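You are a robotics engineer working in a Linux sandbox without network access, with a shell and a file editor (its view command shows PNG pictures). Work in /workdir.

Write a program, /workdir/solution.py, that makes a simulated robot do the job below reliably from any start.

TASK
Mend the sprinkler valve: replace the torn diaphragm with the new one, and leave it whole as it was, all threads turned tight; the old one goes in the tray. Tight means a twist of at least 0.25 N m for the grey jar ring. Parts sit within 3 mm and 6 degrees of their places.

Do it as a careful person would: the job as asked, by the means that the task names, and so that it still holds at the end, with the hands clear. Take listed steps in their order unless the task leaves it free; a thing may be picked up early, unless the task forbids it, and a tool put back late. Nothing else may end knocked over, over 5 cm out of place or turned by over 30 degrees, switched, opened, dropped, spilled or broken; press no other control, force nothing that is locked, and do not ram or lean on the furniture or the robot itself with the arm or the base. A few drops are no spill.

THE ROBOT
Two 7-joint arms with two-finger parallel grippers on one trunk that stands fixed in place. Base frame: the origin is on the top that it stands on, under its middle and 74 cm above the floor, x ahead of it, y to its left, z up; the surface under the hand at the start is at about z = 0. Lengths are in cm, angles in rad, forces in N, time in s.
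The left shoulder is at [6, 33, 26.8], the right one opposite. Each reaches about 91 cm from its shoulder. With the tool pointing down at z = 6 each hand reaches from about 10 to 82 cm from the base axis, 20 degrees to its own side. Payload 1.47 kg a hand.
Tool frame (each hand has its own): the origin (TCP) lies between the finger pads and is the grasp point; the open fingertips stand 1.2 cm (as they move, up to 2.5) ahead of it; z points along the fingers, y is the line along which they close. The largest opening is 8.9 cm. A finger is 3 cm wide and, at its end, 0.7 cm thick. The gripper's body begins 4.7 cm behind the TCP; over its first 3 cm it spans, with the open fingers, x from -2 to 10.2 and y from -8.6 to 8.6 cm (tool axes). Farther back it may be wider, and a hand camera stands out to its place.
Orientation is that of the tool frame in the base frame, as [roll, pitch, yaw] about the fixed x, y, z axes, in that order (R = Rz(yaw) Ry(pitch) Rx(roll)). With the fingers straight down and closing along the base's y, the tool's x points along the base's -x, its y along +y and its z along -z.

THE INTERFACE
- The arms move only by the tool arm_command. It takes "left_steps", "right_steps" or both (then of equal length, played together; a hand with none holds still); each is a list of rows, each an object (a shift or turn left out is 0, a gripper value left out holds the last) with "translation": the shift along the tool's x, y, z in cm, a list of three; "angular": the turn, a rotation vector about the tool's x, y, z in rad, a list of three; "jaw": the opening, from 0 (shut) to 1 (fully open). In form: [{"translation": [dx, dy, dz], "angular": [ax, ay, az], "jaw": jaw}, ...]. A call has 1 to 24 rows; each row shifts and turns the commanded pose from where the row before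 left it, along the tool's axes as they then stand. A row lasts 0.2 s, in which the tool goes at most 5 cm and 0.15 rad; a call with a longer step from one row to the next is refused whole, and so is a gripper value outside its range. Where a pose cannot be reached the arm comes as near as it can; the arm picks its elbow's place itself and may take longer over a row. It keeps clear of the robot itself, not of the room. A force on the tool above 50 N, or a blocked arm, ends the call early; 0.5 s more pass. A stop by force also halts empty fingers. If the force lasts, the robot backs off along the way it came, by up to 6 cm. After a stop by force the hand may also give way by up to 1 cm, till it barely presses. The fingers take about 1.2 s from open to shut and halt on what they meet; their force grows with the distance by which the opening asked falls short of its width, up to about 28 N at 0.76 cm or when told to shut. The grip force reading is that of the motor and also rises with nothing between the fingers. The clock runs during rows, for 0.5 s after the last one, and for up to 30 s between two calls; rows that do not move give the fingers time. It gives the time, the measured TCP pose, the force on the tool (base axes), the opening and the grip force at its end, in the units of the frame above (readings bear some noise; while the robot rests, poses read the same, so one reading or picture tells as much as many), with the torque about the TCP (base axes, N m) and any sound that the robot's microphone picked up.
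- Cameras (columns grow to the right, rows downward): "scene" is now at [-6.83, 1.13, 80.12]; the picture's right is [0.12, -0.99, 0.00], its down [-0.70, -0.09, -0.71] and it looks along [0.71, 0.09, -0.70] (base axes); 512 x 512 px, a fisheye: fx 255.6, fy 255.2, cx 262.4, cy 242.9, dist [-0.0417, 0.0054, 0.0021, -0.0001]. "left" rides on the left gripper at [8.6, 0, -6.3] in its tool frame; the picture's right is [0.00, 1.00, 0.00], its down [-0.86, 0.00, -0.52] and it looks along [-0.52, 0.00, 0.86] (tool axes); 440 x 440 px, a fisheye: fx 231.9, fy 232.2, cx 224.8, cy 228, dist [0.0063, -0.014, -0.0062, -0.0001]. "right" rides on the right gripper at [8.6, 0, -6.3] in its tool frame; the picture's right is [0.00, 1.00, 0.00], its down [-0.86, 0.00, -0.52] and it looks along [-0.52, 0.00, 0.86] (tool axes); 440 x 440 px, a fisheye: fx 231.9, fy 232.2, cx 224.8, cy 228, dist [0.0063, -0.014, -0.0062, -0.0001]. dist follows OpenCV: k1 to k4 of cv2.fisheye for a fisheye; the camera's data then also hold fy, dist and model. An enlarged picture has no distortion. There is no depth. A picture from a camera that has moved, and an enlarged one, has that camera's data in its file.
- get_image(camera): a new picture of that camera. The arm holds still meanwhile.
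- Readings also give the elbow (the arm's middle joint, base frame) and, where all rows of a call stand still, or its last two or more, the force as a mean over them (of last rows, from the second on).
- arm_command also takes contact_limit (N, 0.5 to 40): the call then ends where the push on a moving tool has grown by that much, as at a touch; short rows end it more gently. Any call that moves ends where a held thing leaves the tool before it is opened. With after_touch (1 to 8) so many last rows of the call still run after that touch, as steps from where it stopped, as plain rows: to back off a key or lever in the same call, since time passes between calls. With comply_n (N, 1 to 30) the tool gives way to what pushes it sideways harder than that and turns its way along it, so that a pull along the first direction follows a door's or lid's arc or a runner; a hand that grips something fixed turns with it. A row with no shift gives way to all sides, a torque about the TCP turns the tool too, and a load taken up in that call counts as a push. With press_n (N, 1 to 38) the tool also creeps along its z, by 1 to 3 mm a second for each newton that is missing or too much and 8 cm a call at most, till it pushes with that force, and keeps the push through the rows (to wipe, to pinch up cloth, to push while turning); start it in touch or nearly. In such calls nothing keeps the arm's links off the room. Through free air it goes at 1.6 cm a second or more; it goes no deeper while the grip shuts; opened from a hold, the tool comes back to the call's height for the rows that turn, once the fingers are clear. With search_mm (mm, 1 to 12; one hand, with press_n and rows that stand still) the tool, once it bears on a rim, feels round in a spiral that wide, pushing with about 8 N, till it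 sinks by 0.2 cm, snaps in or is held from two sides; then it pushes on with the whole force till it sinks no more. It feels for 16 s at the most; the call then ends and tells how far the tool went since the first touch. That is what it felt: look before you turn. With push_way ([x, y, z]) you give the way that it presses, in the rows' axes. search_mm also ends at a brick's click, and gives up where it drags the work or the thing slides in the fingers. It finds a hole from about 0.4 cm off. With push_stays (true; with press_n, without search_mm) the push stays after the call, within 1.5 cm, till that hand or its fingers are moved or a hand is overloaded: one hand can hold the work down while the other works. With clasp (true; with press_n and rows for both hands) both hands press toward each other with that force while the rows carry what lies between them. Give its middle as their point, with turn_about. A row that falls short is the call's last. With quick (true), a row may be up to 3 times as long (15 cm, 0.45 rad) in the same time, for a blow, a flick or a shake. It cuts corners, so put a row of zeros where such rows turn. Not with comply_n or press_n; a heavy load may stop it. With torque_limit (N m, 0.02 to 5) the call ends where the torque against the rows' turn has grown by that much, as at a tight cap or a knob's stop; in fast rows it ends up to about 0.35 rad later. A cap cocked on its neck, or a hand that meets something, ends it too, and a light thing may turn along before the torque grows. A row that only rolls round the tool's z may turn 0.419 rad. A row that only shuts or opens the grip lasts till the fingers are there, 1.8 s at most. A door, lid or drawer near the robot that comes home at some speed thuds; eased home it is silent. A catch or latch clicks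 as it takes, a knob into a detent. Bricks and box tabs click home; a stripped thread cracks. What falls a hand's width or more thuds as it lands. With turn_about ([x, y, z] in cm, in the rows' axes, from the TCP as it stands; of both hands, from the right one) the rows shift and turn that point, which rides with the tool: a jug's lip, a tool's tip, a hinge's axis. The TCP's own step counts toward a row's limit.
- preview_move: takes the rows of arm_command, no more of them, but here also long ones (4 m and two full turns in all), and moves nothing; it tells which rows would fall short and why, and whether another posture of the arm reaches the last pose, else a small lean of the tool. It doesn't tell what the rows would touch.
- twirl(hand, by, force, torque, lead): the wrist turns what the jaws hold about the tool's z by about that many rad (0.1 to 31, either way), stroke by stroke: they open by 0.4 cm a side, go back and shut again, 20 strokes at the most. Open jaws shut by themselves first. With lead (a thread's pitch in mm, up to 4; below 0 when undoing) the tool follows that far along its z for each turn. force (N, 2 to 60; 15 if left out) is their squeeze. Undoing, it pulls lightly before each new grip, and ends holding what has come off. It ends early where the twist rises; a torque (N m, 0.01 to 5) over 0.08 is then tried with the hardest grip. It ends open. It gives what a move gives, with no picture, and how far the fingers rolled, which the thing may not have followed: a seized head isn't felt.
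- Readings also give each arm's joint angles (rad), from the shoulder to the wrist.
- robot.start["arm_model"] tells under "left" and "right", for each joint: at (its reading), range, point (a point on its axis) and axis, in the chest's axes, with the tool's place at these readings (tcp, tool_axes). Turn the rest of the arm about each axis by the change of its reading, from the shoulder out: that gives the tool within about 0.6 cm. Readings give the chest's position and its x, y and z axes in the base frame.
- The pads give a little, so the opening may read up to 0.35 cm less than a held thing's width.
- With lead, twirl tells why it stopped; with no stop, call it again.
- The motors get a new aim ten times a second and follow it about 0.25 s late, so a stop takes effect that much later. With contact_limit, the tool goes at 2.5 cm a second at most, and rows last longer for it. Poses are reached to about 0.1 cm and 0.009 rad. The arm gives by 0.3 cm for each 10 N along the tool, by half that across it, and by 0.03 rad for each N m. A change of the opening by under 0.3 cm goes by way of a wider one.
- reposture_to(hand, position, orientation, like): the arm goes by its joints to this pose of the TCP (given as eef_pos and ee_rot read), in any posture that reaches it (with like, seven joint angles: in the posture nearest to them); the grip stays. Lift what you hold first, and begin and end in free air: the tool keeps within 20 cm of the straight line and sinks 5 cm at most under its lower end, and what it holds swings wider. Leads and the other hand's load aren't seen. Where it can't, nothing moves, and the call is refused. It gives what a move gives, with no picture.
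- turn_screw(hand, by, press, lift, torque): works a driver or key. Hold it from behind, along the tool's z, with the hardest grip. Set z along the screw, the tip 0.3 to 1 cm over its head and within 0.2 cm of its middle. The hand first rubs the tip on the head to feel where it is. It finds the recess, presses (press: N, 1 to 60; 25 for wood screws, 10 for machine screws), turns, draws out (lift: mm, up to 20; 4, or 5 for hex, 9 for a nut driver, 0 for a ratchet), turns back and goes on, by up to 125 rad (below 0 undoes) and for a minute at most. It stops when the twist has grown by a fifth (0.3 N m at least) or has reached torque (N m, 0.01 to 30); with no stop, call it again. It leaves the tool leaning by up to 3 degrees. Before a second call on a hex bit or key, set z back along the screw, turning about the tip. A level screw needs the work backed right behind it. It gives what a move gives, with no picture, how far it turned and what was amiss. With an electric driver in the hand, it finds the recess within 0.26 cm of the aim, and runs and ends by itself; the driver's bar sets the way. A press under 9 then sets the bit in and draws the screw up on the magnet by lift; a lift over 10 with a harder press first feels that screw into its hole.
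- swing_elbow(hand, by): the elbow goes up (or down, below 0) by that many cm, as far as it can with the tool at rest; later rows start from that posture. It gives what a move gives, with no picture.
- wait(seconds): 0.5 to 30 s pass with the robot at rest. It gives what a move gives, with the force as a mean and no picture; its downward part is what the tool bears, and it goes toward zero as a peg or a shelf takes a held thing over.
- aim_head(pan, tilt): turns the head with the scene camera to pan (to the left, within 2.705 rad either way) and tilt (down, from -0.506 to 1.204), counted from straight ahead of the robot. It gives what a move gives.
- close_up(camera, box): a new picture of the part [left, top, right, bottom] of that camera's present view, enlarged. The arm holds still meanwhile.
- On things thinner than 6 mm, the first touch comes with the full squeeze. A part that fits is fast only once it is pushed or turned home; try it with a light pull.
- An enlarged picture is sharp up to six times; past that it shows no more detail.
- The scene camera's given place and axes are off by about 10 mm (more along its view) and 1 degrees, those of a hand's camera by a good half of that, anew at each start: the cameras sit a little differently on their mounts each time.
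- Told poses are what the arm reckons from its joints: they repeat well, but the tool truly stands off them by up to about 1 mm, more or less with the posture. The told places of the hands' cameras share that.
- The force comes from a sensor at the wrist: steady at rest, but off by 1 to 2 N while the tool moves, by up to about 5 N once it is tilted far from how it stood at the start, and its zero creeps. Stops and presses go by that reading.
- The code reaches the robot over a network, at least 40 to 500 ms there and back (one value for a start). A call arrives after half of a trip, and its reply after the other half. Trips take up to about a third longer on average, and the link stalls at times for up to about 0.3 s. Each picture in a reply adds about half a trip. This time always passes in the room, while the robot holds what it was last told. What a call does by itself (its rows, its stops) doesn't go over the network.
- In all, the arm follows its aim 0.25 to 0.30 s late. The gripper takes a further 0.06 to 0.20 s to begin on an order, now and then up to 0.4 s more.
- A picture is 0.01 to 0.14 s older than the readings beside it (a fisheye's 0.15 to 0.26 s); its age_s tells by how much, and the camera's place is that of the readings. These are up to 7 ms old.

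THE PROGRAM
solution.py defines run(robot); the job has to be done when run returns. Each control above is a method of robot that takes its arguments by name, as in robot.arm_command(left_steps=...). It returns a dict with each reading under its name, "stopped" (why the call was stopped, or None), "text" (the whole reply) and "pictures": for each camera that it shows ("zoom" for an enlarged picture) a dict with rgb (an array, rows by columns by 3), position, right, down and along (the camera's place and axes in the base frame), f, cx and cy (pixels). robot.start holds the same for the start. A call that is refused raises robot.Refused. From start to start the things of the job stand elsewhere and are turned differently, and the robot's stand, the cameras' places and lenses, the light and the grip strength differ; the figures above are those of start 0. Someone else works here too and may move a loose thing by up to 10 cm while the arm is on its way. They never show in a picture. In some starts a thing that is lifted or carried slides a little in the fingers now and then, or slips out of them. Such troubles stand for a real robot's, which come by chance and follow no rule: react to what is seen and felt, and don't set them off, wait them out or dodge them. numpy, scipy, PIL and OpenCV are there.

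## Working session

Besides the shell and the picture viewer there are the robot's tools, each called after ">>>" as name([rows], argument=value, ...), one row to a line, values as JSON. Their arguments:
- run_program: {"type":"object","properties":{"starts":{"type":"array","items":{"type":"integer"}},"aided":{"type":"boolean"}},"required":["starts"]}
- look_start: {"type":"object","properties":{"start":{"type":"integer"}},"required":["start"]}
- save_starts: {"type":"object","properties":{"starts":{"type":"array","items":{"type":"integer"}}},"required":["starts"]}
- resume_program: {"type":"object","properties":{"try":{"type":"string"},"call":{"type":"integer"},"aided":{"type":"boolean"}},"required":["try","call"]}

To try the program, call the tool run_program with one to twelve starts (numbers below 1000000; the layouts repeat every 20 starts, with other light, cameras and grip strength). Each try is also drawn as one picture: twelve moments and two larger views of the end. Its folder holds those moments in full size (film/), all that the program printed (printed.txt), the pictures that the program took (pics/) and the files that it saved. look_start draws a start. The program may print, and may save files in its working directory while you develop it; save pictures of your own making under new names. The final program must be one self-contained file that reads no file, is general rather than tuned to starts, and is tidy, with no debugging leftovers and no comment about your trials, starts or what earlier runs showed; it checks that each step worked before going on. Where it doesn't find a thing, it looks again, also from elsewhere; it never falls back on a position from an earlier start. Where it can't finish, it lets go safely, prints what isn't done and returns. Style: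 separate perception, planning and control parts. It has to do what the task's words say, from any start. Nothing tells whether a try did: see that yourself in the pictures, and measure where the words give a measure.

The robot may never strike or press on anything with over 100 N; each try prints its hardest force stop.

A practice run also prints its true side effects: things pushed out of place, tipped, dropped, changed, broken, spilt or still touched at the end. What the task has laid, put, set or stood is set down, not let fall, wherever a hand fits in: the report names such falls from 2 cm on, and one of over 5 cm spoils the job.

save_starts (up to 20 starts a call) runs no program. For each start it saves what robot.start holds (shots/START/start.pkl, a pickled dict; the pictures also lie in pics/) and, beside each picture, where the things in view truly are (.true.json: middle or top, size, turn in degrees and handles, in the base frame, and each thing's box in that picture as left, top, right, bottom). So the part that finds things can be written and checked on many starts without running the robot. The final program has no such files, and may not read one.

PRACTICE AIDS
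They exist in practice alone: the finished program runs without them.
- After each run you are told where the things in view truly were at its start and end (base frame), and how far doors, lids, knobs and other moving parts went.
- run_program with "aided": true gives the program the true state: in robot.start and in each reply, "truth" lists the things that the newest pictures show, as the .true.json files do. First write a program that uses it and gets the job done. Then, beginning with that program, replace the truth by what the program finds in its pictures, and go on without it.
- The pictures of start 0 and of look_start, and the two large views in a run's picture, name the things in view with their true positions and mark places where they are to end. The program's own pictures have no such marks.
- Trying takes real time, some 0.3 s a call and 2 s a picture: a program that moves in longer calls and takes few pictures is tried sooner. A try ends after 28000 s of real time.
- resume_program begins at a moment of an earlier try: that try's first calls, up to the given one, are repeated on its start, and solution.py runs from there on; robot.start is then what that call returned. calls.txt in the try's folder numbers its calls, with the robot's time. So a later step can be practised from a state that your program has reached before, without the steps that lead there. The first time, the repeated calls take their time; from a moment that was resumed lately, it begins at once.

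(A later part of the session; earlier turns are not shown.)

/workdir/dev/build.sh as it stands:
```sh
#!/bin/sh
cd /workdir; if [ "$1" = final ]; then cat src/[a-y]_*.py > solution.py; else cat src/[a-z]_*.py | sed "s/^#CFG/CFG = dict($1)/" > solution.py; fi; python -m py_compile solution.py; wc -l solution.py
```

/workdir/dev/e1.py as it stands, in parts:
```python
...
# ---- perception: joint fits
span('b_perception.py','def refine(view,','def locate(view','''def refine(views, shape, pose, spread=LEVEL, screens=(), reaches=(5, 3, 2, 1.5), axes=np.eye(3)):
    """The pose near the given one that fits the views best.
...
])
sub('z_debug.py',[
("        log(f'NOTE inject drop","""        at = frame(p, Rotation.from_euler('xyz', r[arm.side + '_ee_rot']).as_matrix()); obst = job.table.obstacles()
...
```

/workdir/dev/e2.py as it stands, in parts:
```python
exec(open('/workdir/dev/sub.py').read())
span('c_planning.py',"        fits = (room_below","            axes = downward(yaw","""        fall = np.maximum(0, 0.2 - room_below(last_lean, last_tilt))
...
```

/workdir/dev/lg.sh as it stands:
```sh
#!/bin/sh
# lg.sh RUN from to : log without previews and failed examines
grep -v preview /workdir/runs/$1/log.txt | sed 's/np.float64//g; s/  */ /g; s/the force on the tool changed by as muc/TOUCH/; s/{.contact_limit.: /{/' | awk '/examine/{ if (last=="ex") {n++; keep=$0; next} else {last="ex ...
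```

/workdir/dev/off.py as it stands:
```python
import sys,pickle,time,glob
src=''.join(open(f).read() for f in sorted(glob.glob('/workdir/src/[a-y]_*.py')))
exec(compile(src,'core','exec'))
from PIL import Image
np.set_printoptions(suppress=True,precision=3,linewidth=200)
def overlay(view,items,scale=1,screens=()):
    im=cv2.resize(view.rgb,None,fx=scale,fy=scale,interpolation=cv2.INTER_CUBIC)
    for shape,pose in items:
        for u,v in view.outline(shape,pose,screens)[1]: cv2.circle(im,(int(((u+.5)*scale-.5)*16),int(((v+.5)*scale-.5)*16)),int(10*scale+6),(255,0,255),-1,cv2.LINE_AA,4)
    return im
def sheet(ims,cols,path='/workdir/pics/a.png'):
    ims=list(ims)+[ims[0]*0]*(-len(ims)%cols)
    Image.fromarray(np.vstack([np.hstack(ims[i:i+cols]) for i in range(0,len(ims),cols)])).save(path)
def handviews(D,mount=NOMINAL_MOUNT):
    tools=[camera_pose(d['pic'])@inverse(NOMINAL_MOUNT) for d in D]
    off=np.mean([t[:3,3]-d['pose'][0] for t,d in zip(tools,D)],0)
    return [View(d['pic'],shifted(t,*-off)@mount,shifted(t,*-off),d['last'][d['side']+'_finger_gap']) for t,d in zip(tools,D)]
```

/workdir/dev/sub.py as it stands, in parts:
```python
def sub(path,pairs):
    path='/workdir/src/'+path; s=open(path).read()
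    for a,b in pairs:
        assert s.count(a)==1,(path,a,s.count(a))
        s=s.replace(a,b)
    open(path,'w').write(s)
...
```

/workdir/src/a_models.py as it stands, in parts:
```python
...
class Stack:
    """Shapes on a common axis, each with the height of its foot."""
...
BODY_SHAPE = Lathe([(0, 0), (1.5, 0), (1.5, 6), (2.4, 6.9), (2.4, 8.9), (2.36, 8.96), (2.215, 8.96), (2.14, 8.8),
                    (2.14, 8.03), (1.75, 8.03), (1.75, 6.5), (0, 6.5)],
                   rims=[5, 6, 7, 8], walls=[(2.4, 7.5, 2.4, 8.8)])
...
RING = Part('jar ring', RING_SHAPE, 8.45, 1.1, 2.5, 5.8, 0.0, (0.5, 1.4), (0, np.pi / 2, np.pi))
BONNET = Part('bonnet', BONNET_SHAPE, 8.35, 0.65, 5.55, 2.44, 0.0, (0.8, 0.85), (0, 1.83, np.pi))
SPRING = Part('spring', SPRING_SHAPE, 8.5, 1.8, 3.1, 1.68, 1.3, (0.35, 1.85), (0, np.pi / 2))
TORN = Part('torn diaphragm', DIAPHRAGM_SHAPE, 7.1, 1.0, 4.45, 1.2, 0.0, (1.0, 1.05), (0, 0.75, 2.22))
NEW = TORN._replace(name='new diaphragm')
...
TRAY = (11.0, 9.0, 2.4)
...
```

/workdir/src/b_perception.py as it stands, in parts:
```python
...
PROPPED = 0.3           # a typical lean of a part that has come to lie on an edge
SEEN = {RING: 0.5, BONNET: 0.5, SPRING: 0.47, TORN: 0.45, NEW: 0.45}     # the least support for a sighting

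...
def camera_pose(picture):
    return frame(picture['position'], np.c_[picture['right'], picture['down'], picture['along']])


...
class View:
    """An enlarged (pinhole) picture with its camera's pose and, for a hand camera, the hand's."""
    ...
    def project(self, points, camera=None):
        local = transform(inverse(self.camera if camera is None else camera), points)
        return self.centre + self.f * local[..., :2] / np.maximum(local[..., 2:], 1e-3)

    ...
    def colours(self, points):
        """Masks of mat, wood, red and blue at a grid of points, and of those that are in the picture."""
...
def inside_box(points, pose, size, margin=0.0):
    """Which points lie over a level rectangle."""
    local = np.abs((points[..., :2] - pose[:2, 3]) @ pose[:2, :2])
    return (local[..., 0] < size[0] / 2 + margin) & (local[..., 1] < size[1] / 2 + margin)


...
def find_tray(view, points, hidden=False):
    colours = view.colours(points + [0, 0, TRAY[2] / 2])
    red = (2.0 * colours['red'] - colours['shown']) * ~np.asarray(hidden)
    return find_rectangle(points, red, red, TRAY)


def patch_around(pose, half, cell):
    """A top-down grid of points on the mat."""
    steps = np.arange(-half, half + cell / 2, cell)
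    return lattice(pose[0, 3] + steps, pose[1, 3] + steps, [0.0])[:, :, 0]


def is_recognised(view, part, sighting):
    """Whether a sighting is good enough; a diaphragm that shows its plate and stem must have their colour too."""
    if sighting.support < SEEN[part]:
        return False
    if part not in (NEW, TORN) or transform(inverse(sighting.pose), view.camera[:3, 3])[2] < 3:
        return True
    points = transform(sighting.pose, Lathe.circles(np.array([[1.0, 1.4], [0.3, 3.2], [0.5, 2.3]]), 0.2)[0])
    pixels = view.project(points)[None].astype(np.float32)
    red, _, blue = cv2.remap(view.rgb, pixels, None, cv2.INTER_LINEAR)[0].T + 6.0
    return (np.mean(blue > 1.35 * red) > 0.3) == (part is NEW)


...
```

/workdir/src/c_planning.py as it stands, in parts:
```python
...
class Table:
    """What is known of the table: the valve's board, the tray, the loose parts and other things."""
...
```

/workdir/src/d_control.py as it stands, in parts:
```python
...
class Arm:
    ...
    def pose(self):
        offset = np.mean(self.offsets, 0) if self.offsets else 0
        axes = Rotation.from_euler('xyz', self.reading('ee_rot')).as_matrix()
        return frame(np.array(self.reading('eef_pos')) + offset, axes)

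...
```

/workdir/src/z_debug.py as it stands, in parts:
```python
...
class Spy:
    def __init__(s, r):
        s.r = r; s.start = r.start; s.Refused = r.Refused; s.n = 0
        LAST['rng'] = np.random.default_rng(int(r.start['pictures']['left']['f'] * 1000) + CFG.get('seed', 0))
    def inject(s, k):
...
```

```bash
cd /workdir; cat > dev/lib.py <<'E'
exec(open('/workdir/dev/off.py').read())
from multiprocessing import Pool
def load(run): return pickle.load(open(f'/workdir/runs/{run}/data.pkl','rb'))
def view_of(d): return View(dict(rgb=d['rgb'],f=d['f'],cx=d['c'][0],cy=d['c'][1]),d['camera'],d['tool'],d['gap'])
PARTS={p.name:p for p in (RING,BONNET,SPRING,TORN,NEW)}
def scr(d): return [(Stack([(BODY_SHAPE,0)]+[(PARTS[n].shape,PARTS[n].seat) for n in d['inside'] if n!=d['part']]),d['valve'])]
def truth(d):
    t=[t for t in d['truth'] or [] if d['part'].split()[0] in t['name'] and d['part'].split()[-1] in t['name']]
    return t[0] if t else None
def runs_of(args): return [r.split('/')[-1] for a in args for r in sorted(glob.glob(f'/workdir/runs/{a}*'))]
E
sed -i "1s/.*/exec(open('\/workdir\/dev\/lib.py').read())/" dev/t14.py; time python dev/t14.py 025 026 027 028; dev/lg.sh 028_start0 1 400 170 | grep -v "fused\|TOUCH" | grep -A32 "pick_up jar ring" | head -50
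```

```text
absent bonnet True 17 [0.3  0.3  0.31 0.31 0.32 0.32] [0.37 0.38 0.38 0.39 0.4  0.44]
absent jar ring False 11 [0.32 0.37 0.38 0.39 0.39 0.41] [0.41 0.41 0.41 0.41 0.42 0.43]
absent jar ring True 6 [0.34 0.36 0.39 0.4  0.43 0.48] [0.34 0.36 0.39 0.4  0.43 0.48]
absent spring False 13 [0.22 0.24 0.25 0.25 0.26 0.26] [0.27 0.28 0.28 0.29 0.34 0.38]
absent spring True 5 [0.27 0.28 0.31 0.35 0.38] [0.27 0.28 0.31 0.35 0.38]
colour new diaphragm False 3 [0.34 1.01 2.79] [0.34 1.01 2.79]
colour new diaphragm True 119 [1.57 1.8  1.8  1.83 1.84 1.87] [3.43 3.51 3.54 3.58 3.59 3.61]
colour torn diaphragm False 11 [1.05 1.05 1.06 1.06 1.07 1.07] [1.07 1.07 1.08 1.08 1.08 1.08]
colour torn diaphragm True 94 [1.5  1.53 1.6  1.66 1.73 1.74] [2.42 2.44 2.45 2.85 8.22 9.27]
present bonnet 17 [0.82 0.82 0.84 0.84 0.85 0.85] [0.87 0.87 0.88 0.89 0.9  0.9 ]
present new diaphragm 18 [0.74 0.76 0.78 0.79 0.79 0.79] [0.82 0.82 0.84 0.84 0.85 0.86]
present spring 17 [0.64 0.64 0.64 0.67 0.67 0.68] [0.71 0.72 0.72 0.73 0.77 0.78]
#293 t401.5 pick_up jar ring
#296 t407.9 calibrate
 right [27.46 10.99 -0. ] [ 0.43 -0.04 -0.72] offset [-0.03 0.01 -0.05]
 !! pick_up Trouble the jar ring could not be picked up
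#324 t443.7 pick_up jar ring
 #333 sight jar ring OK 0.79 [37.02 -3.8 -0. ] d [-0.08 -0.03 -0. ] lean 0 TRUE [36.9, -3.8, 1.0] foot 0.0 tilt 0
 #337 sight jar ring OK 0.84 [37.01 -3.81 0. ] d [-0.01 -0.01 0. ] lean 0 TRUE [36.9, -3.8, 1.0] foot 0.0 tilt 0
#337 t465.7 grasp jar ring [37.01 -3.81 0. ]
 #340 sight jar ring OK 0.79 [36.97 -3.79 0. ] d [-0.03 0.02 0. ] lean 0 TRUE [36.9, -3.8, 1.0] foot 0.0 tilt 0
 gap 5.84 tilt -0.0 twist 1.99 elbow [20.1, 24.4, 51.49]
#340 t469.6 insert
 #346 held jar ring slid 0.73 [27.61 11.04 17.28] d [0. 0.01 0. ] lean 0 TRUE [27.5, 11.0, 18.3] foot 17.3 tilt 0
 #350 held jar ring slid 0.74 [27.63 11.14 10.05] d [ 0. -0. -0.01] lean 0 TRUE [27.5, 11.1, 11.0] foot 10.0 tilt 0
#351 t486.3 line_up [27.6 11.05 8.45]
 err [ 0.02 -0.01] z 10.06
#353 t490.9 release
 tilt -0.0 twist -0.11 elbow [0.09, 34.7, 55.89]
 #357 sight jar ring OK 0.71 [27.61 11.04 8.51] d [ 0.01 -0.01 0.06] lean 1 TRUE [27.5, 11.0, 9.5] foot 8.5 tilt 0
#357 t494.4 tighten_ring
 #388 t559.1 left {'torque_limit': 0.12} [27.57, 10.98, 10.34] F [-0.9, 0.0, 1.2] gap 5.76 the torque grew by the amount asked; the commanded pose is now the measured one
 #392 sight jar ring OK 0.74 [27.61 11.05 7.77] d [0.01 0. 0.07] lean 1 TRUE [27.5, 11.0, 8.7] foot 7.7 tilt 0
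 #399 t585.5 left {'hand': 'left', 'by': 4, 'force': 30, 'torque': 0.45, 'lead': 2.5} [27.53, 10.99, 10.2] F [-0.3, -0.9, 0.4] gap 7.2 the twist at the wrist rose to the 
 #403 sight jar ring OK 0.77 [27.58 11.03 7.69] d [-0.02 -0.02 -0.01] lean 0 TRUE [27.5, 11.0, 8.7] foot 7.7 tilt 0
#403 t589.2 check_tray
#403 t589.2 find_tray
 [ 33.5 -12.1]
 #409 sight torn diaphragm OK 0.85 [ 33.58 -12.33 0.4 ] d [ 0.01 -0.01 -0. ] lean 0 TRUE [33.5, -12.4, 2.0] foot 0.4 tilt 0
real	0m12.821s
user	0m17.661s
sys	0m2.232s
```

```bash
cd /workdir; grep -A14 "pick_up jar ring" runs/028_start0/log.txt | cut -c1-170 | head -30; grep -c "belief" runs/028*/log.txt | tr '\n' ' '; cat runs/028_start3/printed.txt;  dev/lg.sh 028_start3 1 400 150 | grep -v "fused\|TOUCH\|wide" | sed -n '22,75p'
```

```text
#293 t401.5 pick_up jar ring
#296 t407.9 calibrate
    right [27.46 10.99 -0.  ] [ 0.43 -0.04 -0.72] offset [-0.03  0.01 -0.05]
  !! pick_up Trouble the jar ring could not be picked up
#324 t443.7 pick_up jar ring
  #333 sight jar ring OK 0.79 [37.02 -3.8  -0.  ] d [-0.08 -0.03 -0.  ] lean 0 TRUE [36.9, -3.8, 1.0] foot 0.0 tilt 0
  #337 sight jar ring OK 0.84 [37.01 -3.81  0.  ] d [-0.01 -0.01  0.  ] lean 0 TRUE [36.9, -3.8, 1.0] foot 0.0 tilt 0
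#337 t465.7 grasp jar ring [37.01 -3.81  0.  ]
  #340 sight jar ring OK 0.79 [36.97 -3.79  0.  ] d [-0.03  0.02  0.  ] lean 0 TRUE [36.9, -3.8, 1.0] foot 0.0 tilt 0
    gap 5.84 tilt -0.0 twist 1.99 elbow [20.1, 24.4, 51.49]
#340 t469.6 insert
  #346 held jar ring slid 0.73 [27.61 11.04 17.28] d [0.   0.01 0.  ] lean 0 TRUE [27.5, 11.0, 18.3] foot 17.3 tilt 0
  #350 held jar ring slid 0.74 [27.63 11.14 10.05] d [ 0.   -0.   -0.01] lean 0 TRUE [27.5, 11.1, 11.0] foot 10.0 tilt 0
#351 t486.3 line_up [27.6  11.05  8.45]
    err [ 0.02 -0.01] z 10.06
  #353 t490.9 left {'contact_limit': 2.5} [27.49, 11.01, 10.94] F [-0.3, 0.0, 0.3] gap 5.84  the force on the tool changed by as muc
#353 t490.9 release
    tilt -0.0 twist -0.11 elbow [0.09, 34.7, 55.89]
  #357 sight jar ring OK 0.71 [27.61 11.04  8.51] d [ 0.01 -0.01  0.06] lean 1 TRUE [27.5, 11.0, 9.5] foot 8.5 tilt 0
runs/028_start0/log.txt:0 runs/028_start10/log.txt:1 runs/028_start11/log.txt:1 runs/028_start12/log.txt:0 runs/028_start13/log.txt:0 runs/028_start14/log.txt:0 runs/028_start2/log.txt:0 runs/028_start3/log.txt:2 runs/028_start4/log.txt:0 runs/028_start6/log.txt:1 runs/028_start8/log.txt:0 runs/028_start9/log.txt:0 take out the bonnet: the jar ring slipped out of the fingers
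take out the spring: the bonnet slipped out of the fingers
take out the spring: the spring caught on the valve
The valve is mended and the torn diaphragm is in the tray.
 #121 examine [36.26 24.85 0. ] [0.47 0.79 0.41 0.43] [37.94 24.54 2.75] lean 0 TRUE [38.0, 24.8, 2.9] foot 0.0 tilt 0
   ... 0 more
 #126 examine [37.94 24.54 0. ] [0.46 0.81 0.3 0.44] [37.98 24.53 2.88] lean 0 TRUE [38.0, 24.8, 2.9] foot 0.0 tilt 0
#126 t210.0 take_from_valve spring
#131 t220.2 grasp spring [27.42 15.82 8.5 ]
 #134 sight spring OK 0.8 [27.37 15.85 8.5 ] d [-0.05 0.02 0. ] lean 0 TRUE [27.5, 16.0, 9.6] foot 8.5 tilt 0
 gap 1.68 tilt 0.0 twist -0.07 elbow [-2.82, 37.7, 54.79]
NOTE inject drop of spring at [27.51 15.86 11.95] tilt 0
 #137 t229.4 left {8} [27.53, 15.85, 11.95] F [-0.1, 0.0, -0.5] gap 1.68 injected
#138 t231.4 release
 tilt 1.0 twist -0.07 elbow [-2.8, 37.7, 54.9]
 !! take_from_valve Trouble the spring caught on the valve
#139 t233.2 take_from_valve spring
#144 t239.5 grasp spring [27.42 15.82 8.5 ]
 #147 sight spring OK 0.64 [27.47 15.79 8.5 ] d [ 0.06 -0.03 0. ] lean 0 TRUE [27.6, 16.0, 9.6] foot 8.5 tilt 0
 gap 1.63 tilt -0.0 twist -0.07 elbow [-2.78, 37.71, 54.81]
#148 t245.8 set_down [39.5 15.5 0. ]
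 #154 held spring slid 0.63 [39.42 15.48 6.52] d [-0. -0.02 -0.01] lean 0 TRUE [39.5, 15.7, 7.5] foot 6.4 tilt 1
NOTE inject drop of spring at [39.62 15.65 3.91] tilt 0
 #159 t264.2 left {2.5} [39.62, 15.64, 3.92] F [-0.2, 0.1, -0.3] gap 1.63 injected
#160 t265.6 set_down [35.5 33. 0. ]
 #166 held spring slid 0.72 [35.54 33. 5.71] d [-0. 0.01 0.82] lean 1 TRUE [35.5, 33.2, 6.8] foot 5.6 tilt 1
#169 t283.5 release
 tilt -0.0 twist 1.0 elbow [6.81, 33.2, 56.61]
 #173 sight spring OK 0.67 [35.53 32.98 0. ] d [-0.01 -0. 0. ] lean 0 TRUE [35.5, 33.2, 1.1] foot 0.0 tilt 0
#173 t287.8 take_from_valve torn diaphragm
#178 t297.8 grasp torn diaphragm [27.42 15.82 7.1 ]
 #181 sight torn diaphragm OK 0.48 [27.38 15.76 7.1 ] d [-0.04 -0.06 0. ] lean 0 TRUE [27.5, 15.9, 8.7] foot 7.1 tilt 0
 gap 1.2 tilt 0.0 twist 0.01 elbow [-1.68, 39.1, 54.91]
#182 t304.3 discard
#182 t304.3 find_tray
 [32.7 -7.8]
#187 t310.8 set_down [32.7 -7.8 0.4]
 #192 held torn diaphragm askew 0.68 [32.85 -7.75 7.11] d [ 0.09 -0.02 -0.1 ] lean 0 TRUE [33.0, -7.5, 8.5] foot 6.9 tilt 1
#195 t325.9 release
 tilt 0.0 twist 0.81 elbow [15.0, 21.3, 52.69]
 #199 sight torn diaphragm OK 0.64 [32.61 -7.72 0.4 ] d [-0.08 0.02 0. ] lean 0 TRUE [32.8, -7.5, 2.0] foot 0.4 tilt 0
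#199 t330.1 check_tray
#199 t330.1 find_tray
 [32.7 -7.8]
 #205 sight torn diaphragm OK 0.86 [32.66 -7.72 0.4 ] d [0.04 0. 0. ] lean 0 TRUE [32.8, -7.5, 2.0] foot 0.4 tilt 0
#205 t336.2 pick_up new diaphragm
 #211 sight new diaphragm OK 0.87 [18.44 4.55 0. ] d [ 0.04 -0.09 0. ] lean 0 TRUE [18.6, 4.8, 1.6] foot 0.0 tilt 0
 #215 sight new diaphragm OK 0.74 [18.49 4.55 0. ] d [0.04 0. 0. ] lean 0 TRUE [18.6, 4.8, 1.6] foot 0.0 tilt 0
#215 t350.8 grasp new diaphragm [18.49 4.55 0. ]
 #218 sight new diaphragm NO 0.45 [18.39 4.52 0. ] d [-0.1 -0.04 0. ] lean 0 TRUE [18.5, 4.7, 1.6] foot 0.0 tilt 1
 gap 1.15 tilt -0.0 twist 0.42 elbow [5.51, 30.89, 56.47]
#218 t354.5 insert
 #224 held new diaphragm askew 0.66 [27.35 15.75 12.29] d [ 0.03 0.11 -0.13] lean 1 TRUE [27.4, 16.0, 13.8] foot 12.2 tilt 1
 #228 held new diaphragm slid 0.69 [27.43 15.84 8.56] d [-0. -0. 0.] lean 1 TRUE [27.5, 16.0, 10.1] foot 8.4 tilt 0
#229 t369.8 line_up [27.42 15.82 7.1 ]
 err [-0.01 0.01] z 8.56
#231 t374.6 release
 tilt -0.0 twist 0.0 elbow [-1.51, 39.09, 55.01]
```

```bash
cd /workdir; python -c "
import cv2,numpy as np
ims=[cv2.resize(cv2.imread(f'runs/028_start{k}/map.png'),None,fx=2,fy=2,interpolation=0) for k in (0,2,3,4,6,8,9,10,11,12,13,14)]
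ims=[np.pad(i,((2,2),(2,2),(0,0)),constant_values=255) for i in ims]
cv2.imwrite('pics/a.png',np.vstack([np.hstack(ims[i:i+4]) for i in (0,4,8)]))"; dev/lg.sh 028_start3 1 400 150 | grep -v "fused\|TOUCH\|wide" | sed -n '76,125p'
```

```text
 #235 sight new diaphragm OK 0.82 [27.51 15.8 7.17] d [ 0.1 -0.02 0.07] lean 1 TRUE [27.5, 16.0, 8.7] foot 7.1 tilt 0
#235 t378.6 pick_up spring
NOTE belief moved [-3.04 8.79]
 #241 sight spring NO 0.28 [30.17 39.22 0. ] d [-2.33 -2.55 0. ] lean 0 
#241 t385.9 search spring
 #248 examine [35.31 32.37 0. ] [0.68 0.61 0.48] [35.39 32.7 1.18] lean 16 yaw 61 TRUE [35.5, 33.2, 1.1] foot 0.0 tilt 0
   ... 0 more
 #253 examine [35.39 32.7 0. ] [0.66 0.78 0.51] [35.57 32.99 1.23] lean 0 TRUE [35.5, 33.2, 1.1] foot 0.0 tilt 0
 #259 sight spring OK 0.66 [35.54 32.99 0. ] d [ 0.05 -0.01 0. ] lean 0 TRUE [35.5, 33.2, 1.1] foot 0.0 tilt 0
 #263 sight spring OK 0.77 [35.5 32.98 0. ] d [-0.05 -0.01 0. ] lean 0 TRUE [35.5, 33.2, 1.1] foot 0.0 tilt 0
#263 t415.7 grasp spring [35.5 32.98 0. ]
 #266 sight spring OK 0.66 [35.53 32.97 0. ] d [ 0.03 -0.01 0. ] lean 0 TRUE [35.5, 33.2, 1.1] foot 0.0 tilt 0
 gap 1.68 tilt 0.0 twist 1.01 elbow [7.9, 33.19, 56.49]
#266 t419.9 insert
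 #272 held spring slid 0.61 [27.26 15.77 13.51] d [0. 0.03 0.01] lean 0 TRUE [27.4, 15.9, 14.6] foot 13.5 tilt 0
 #276 held spring askew 0.76 [27.51 15.77 10.79] d [ 0.07 0.02 -0.05] lean 1 TRUE [27.6, 15.9, 11.9] foot 10.8 tilt 0
#277 t436.5 line_up [27.42 15.82 8.5 ]
 err [-0.04 0.06] z 10.75
#288 t453.8 release
 tilt -0.0 twist 0.02 elbow [-1.61, 39.1, 54.9]
 #292 sight spring OK 0.78 [27.29 15.86 8.43] d [-0.12 0.04 -0.07] lean 1 TRUE [27.5, 16.0, 9.6] foot 8.5 tilt 0
#292 t457.9 pick_up bonnet
 #298 sight bonnet OK 0.74 [37.96 24.53 0. ] d [-0.02 -0.01 0. ] lean 0 TRUE [38.0, 24.8, 2.9] foot 0.0 tilt 0
 #302 sight bonnet OK 0.62 [37.98 24.55 0. ] d [0.03 0.02 0. ] lean 0 TRUE [38.0, 24.8, 2.9] foot 0.0 tilt 0
#302 t472.4 grasp bonnet [37.98 24.55 0. ]
 #305 sight bonnet OK 0.63 [37.96 24.56 0. ] d [-0.02 0.01 0. ] lean 0 TRUE [38.0, 24.7, 2.9] foot 0.0 tilt 0
 gap 2.4 tilt 0.0 twist -0.69 elbow [8.39, 33.52, 56.51]
#305 t476.0 insert
 #311 held bonnet askew 0.86 [27.55 15.86 13.9 ] d [ 0.08 -0.01 -0.09] lean 0 TRUE [27.6, 16.1, 16.6] foot 13.8 tilt 0
 #315 held bonnet slid 0.86 [27.38 15.85 9.49] d [ 0. -0. 0.] lean 0 TRUE [27.5, 16.0, 12.3] foot 9.4 tilt 1
#316 t492.6 line_up [27.42 15.82 8.35]
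 err [-0.01 0.03] z 9.48
#324 t504.8 release
 tilt -0.0 twist -0.02 elbow [-3.1, 39.7, 54.31]
 #328 sight bonnet OK 0.85 [27.48 15.78 8.39] d [ 0.06 -0.04 0.04] lean 0 TRUE [27.5, 16.0, 11.2] foot 8.3 tilt 0
#328 t509.0 pick_up jar ring
 #335 sight jar ring OK 0.62 [34.88 9.29 2.95] d [ 0.25 0.08 -0.12] lean 164 yaw 177 TRUE [34.7, 9.5, 1.9] foot -0.2 tilt 160
 #346 sight jar ring OK 0.72 [34.83 9.27 3.25] d [ 0.03 -0.03 0.59] lean 163 yaw 180 TRUE [34.7, 9.5, 1.9] foot -0.2 tilt 160
 #350 sight jar ring OK 0.63 [34.82 9.28 3.2 ] d [-0.01 0.01 -0.05] lean 164 yaw -180 TRUE [34.7, 9.5, 1.9] foot -0.2 tilt 160
#350 t542.7 grasp jar ring [34.82 9.28 3.2 ]
 #353 sight jar ring OK 0.56 [34.79 9.27 3.26] d [-0.03 -0. 0.06] lean 164 yaw -178 TRUE [34.7, 9.5, 1.9] foot -0.1 tilt 160
 gap 5.8 tilt 13.0 twist -2.75 elbow [12.69, 26.3, 54.99]
#353 t546.9 set_down [38.5 11. 0. ]
#353 t546.9 set_down [39. 6. 0.]
 #361 held jar ring slid 0.54 [38.92 5.04 9.97] d [-0. -0.02 -0.03] lean 121 yaw 90 TRUE [39.0, 6.2, 9.0] foot 5.4 tilt 118
 #363 NOTE low elbow [19.4, 13.62, 44.9] [39.07, 4.99, 5.45] [-3.138, -0.959, 1.513]
#364 t570.4 release
 tilt 55.0 twist 2.73 elbow [19.51, 13.41, 44.69]
 #368 sight jar ring NO 0.28 [38.8 6.47 -0. ] d [-0.16 1.31 -0. ] lean 0 TRUE [39.1, 8.0, 1.0] foot 0.0 tilt 180
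#368 t574.4 search jar ring
```

View /workdir/pics/a.png

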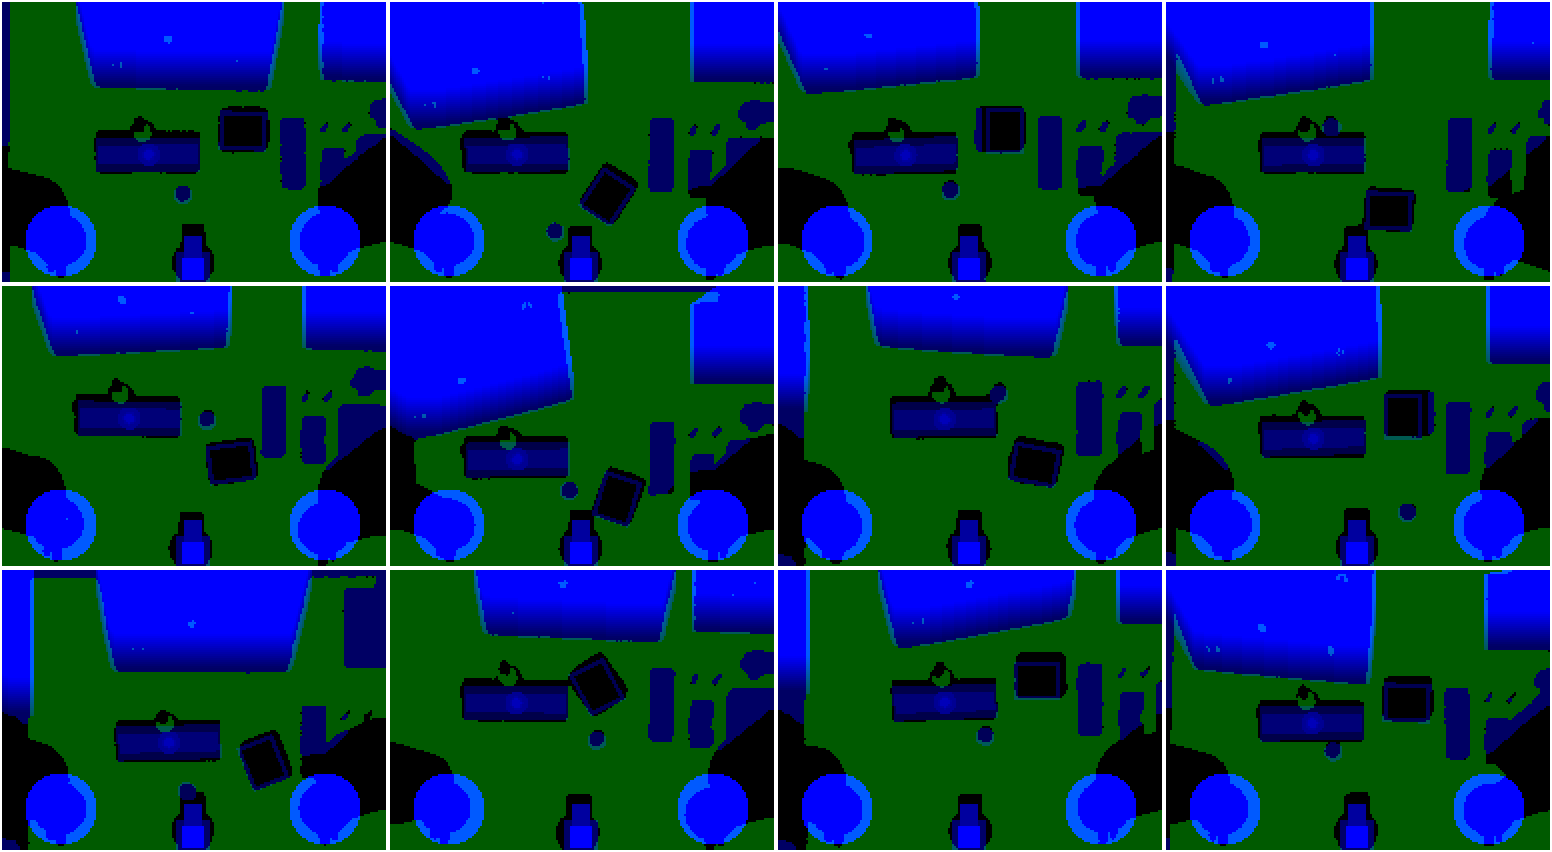

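```bash
cd /workdir; grep -h "^    yaw" runs/028_start{3,10,0}/log.txt | cut -c1-100; ls runs/028_start3/pics | head -12; cat runs/028_start3/pics/$(ls runs/028_start3/pics | grep zoom | grep json | head -1) | head -c 600
```

```text
    yaw 92.3 tray [33.5 -9. ] new [array([18.41,  4.64])] True
    yaw 91.8 tray [ 33.  -11.5] new [array([  9. , -12.5])] True
    yaw 90.3 tray [ 33.5 -12.5] new [array([17.56,  2.44])] True
000_left.json
000_left.png
000_right.json
000_right.png
000_scene.json
000_scene.png
009_scene.json
009_scene.png
011_zoom.json
011_zoom.png
012_scene.json
012_scene.png
{"position": [-9.78, -0.01, 76.87], "right": [-0.0016, -1.0, 0.0], "down": [-0.9286, 0.0015, -0.3711], "along": [0.3711, -0.0006, -0.9286], "f": 360.0, "cx": 258.1, "cy": 297.2, "age_s": 0.211}
```

```bash
cd /workdir; cat > dev/t15.py <<'E'
exec(open('/workdir/dev/lib.py').read())
import json
ims=[]
for r in sys.argv[1:]:
    f=sorted(glob.glob(f'/workdir/runs/{r}/pics/*_zoom.json'))[0]; p=json.load(open(f)); p['rgb']=np.array(Image.open(f[:-4]+'png').convert('RGB'))
    v=View(p,camera_pose(p)); t=find_tray(v,Table.POINTS); print(r,t.support,t.pose[:2,3],np.degrees(np.arctan2(t.pose[1,0],t.pose[0,0])))
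    P=patch_around(t.pose,10,0.05)+[0,0,1.2]; c=v.colours(P); im=cv2.remap(v.rgb,v.project(P).astype(np.float32),None,1)
    m=im.copy(); m[c['red']]=(255,0,0); m[inside_box(P,t.pose,TRAY)&~inside_box(P,t.pose,TRAY,-0.1)]=255
    ims.append(np.vstack([im[::-1,::-1],m[::-1,::-1]]))
sheet(ims,len(ims))
E
python dev/t15.py 028_start3 028_start10 028_start0
```

```text
028_start3 0.7977033257484436 [35.  -8.5] 96.00000000000001
028_start10 0.7993826866149902 [ 36.  -12.5] 85.0
028_start0 0.8320204615592957 [ 33.  -11.5] 92.0
```

View /workdir/pics/a.png

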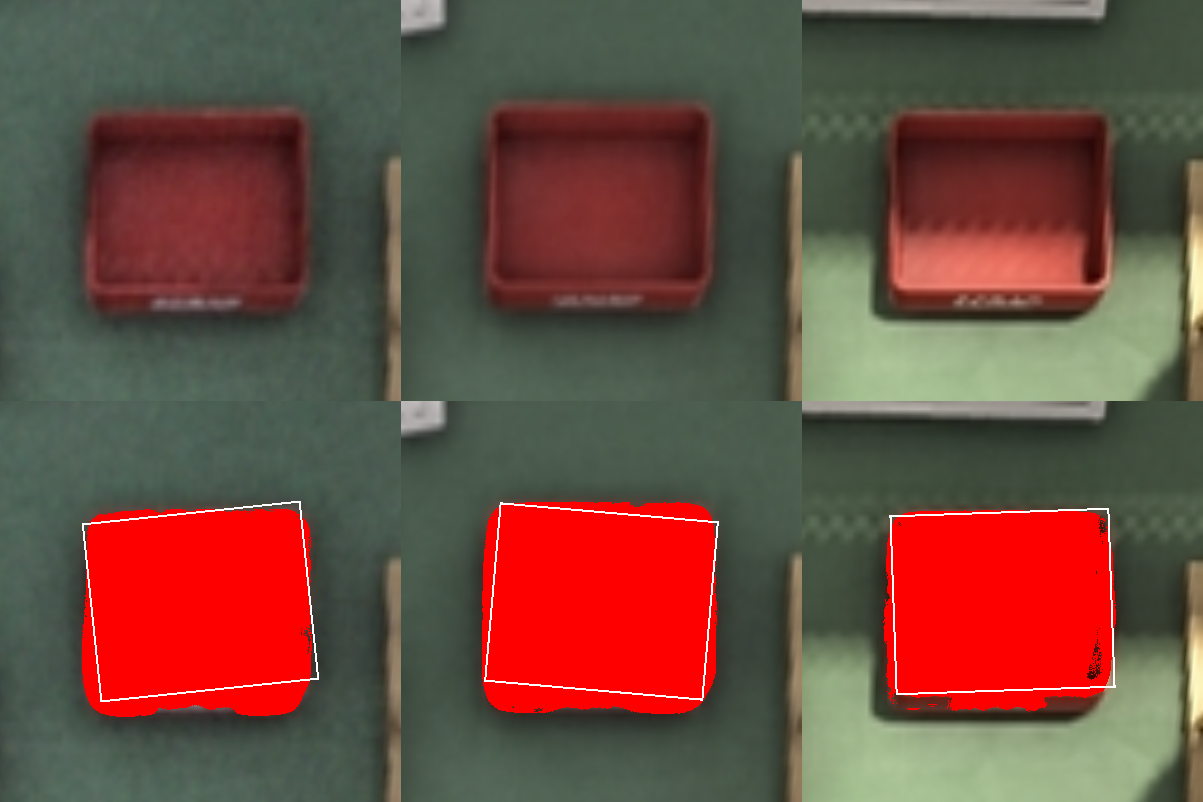

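```bash
cd /workdir; cat > dev/e3.py <<'E'
exec(open('/workdir/dev/sub.py').read())
sub('b_perception.py',[
("""    colours = view.colours(points + [0, 0, TRAY[2] / 2])
    red = (2.0 * colours['red'] - colours['shown']) * ~np.asarray(hidden)
""","""    low, high = view.colours(points), view.colours(points + [0, 0, TRAY[2]])
    red = (2.0 * (low['red'] & high['red']) - (low['shown'] & high['shown'])) * ~np.asarray(hidden)
"""),
("RING: 0.5, BONNET: 0.5,","RING: 0.53, BONNET: 0.53,"),
("    return (np.mean(blue > 1.35 * red) > 0.3) == (part is NEW)\n","    return np.percentile(blue / red if part is NEW else red / blue, 70) > 1.3\n"),
])
sub('z_debug.py',[("int(r.start['pictures']['left']['f'] * 1000)","int(abs(r.start['left_eef_pos'][0] * 1000 + r.start['pictures']['left']['rgb'].sum()))")])
E
python dev/e3.py; python dev/t15.py 028_start3 028_start10 028_start0 028_start2 028_start8 028_start9 028_start11 028_start12 028_start4 028_start6 028_start13 028_start14; dev/build.sh "p=0.06,drops=3,tilt=0.0,valve=0.5,seed=6,mover=0.25,right=1"
```

```text
028_start3 0.9326245784759521 [34.5 -8.5] 90.0
028_start10 0.9116161465644836 [ 35.5 -12.5] 90.0
028_start0 0.8884645104408264 [ 32.5 -11. ] 90.0
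028_start2 0.8487844467163086 [19.5 -6. ] 148.0
028_start8 0.6229804158210754 [ 12.5 -10. ] 162.0
028_start9 0.8372153639793396 [ 22.  -16.5] 79.0
028_start11 0.8167956471443176 [ 18. -17.] 18.0
028_start12 0.8277759552001953 [38.  -6.5] 34.0
028_start4 0.8251209259033203 [ 15.5 -10. ] 90.0
028_start6 0.7575333118438721 [19.5 -8.5] 90.0
028_start13 0.6369578242301941 [ 37.5 -18. ] 90.0
028_start14 0.8961038589477539 [ 33.5 -12. ] 90.0
1841 solution.py
```

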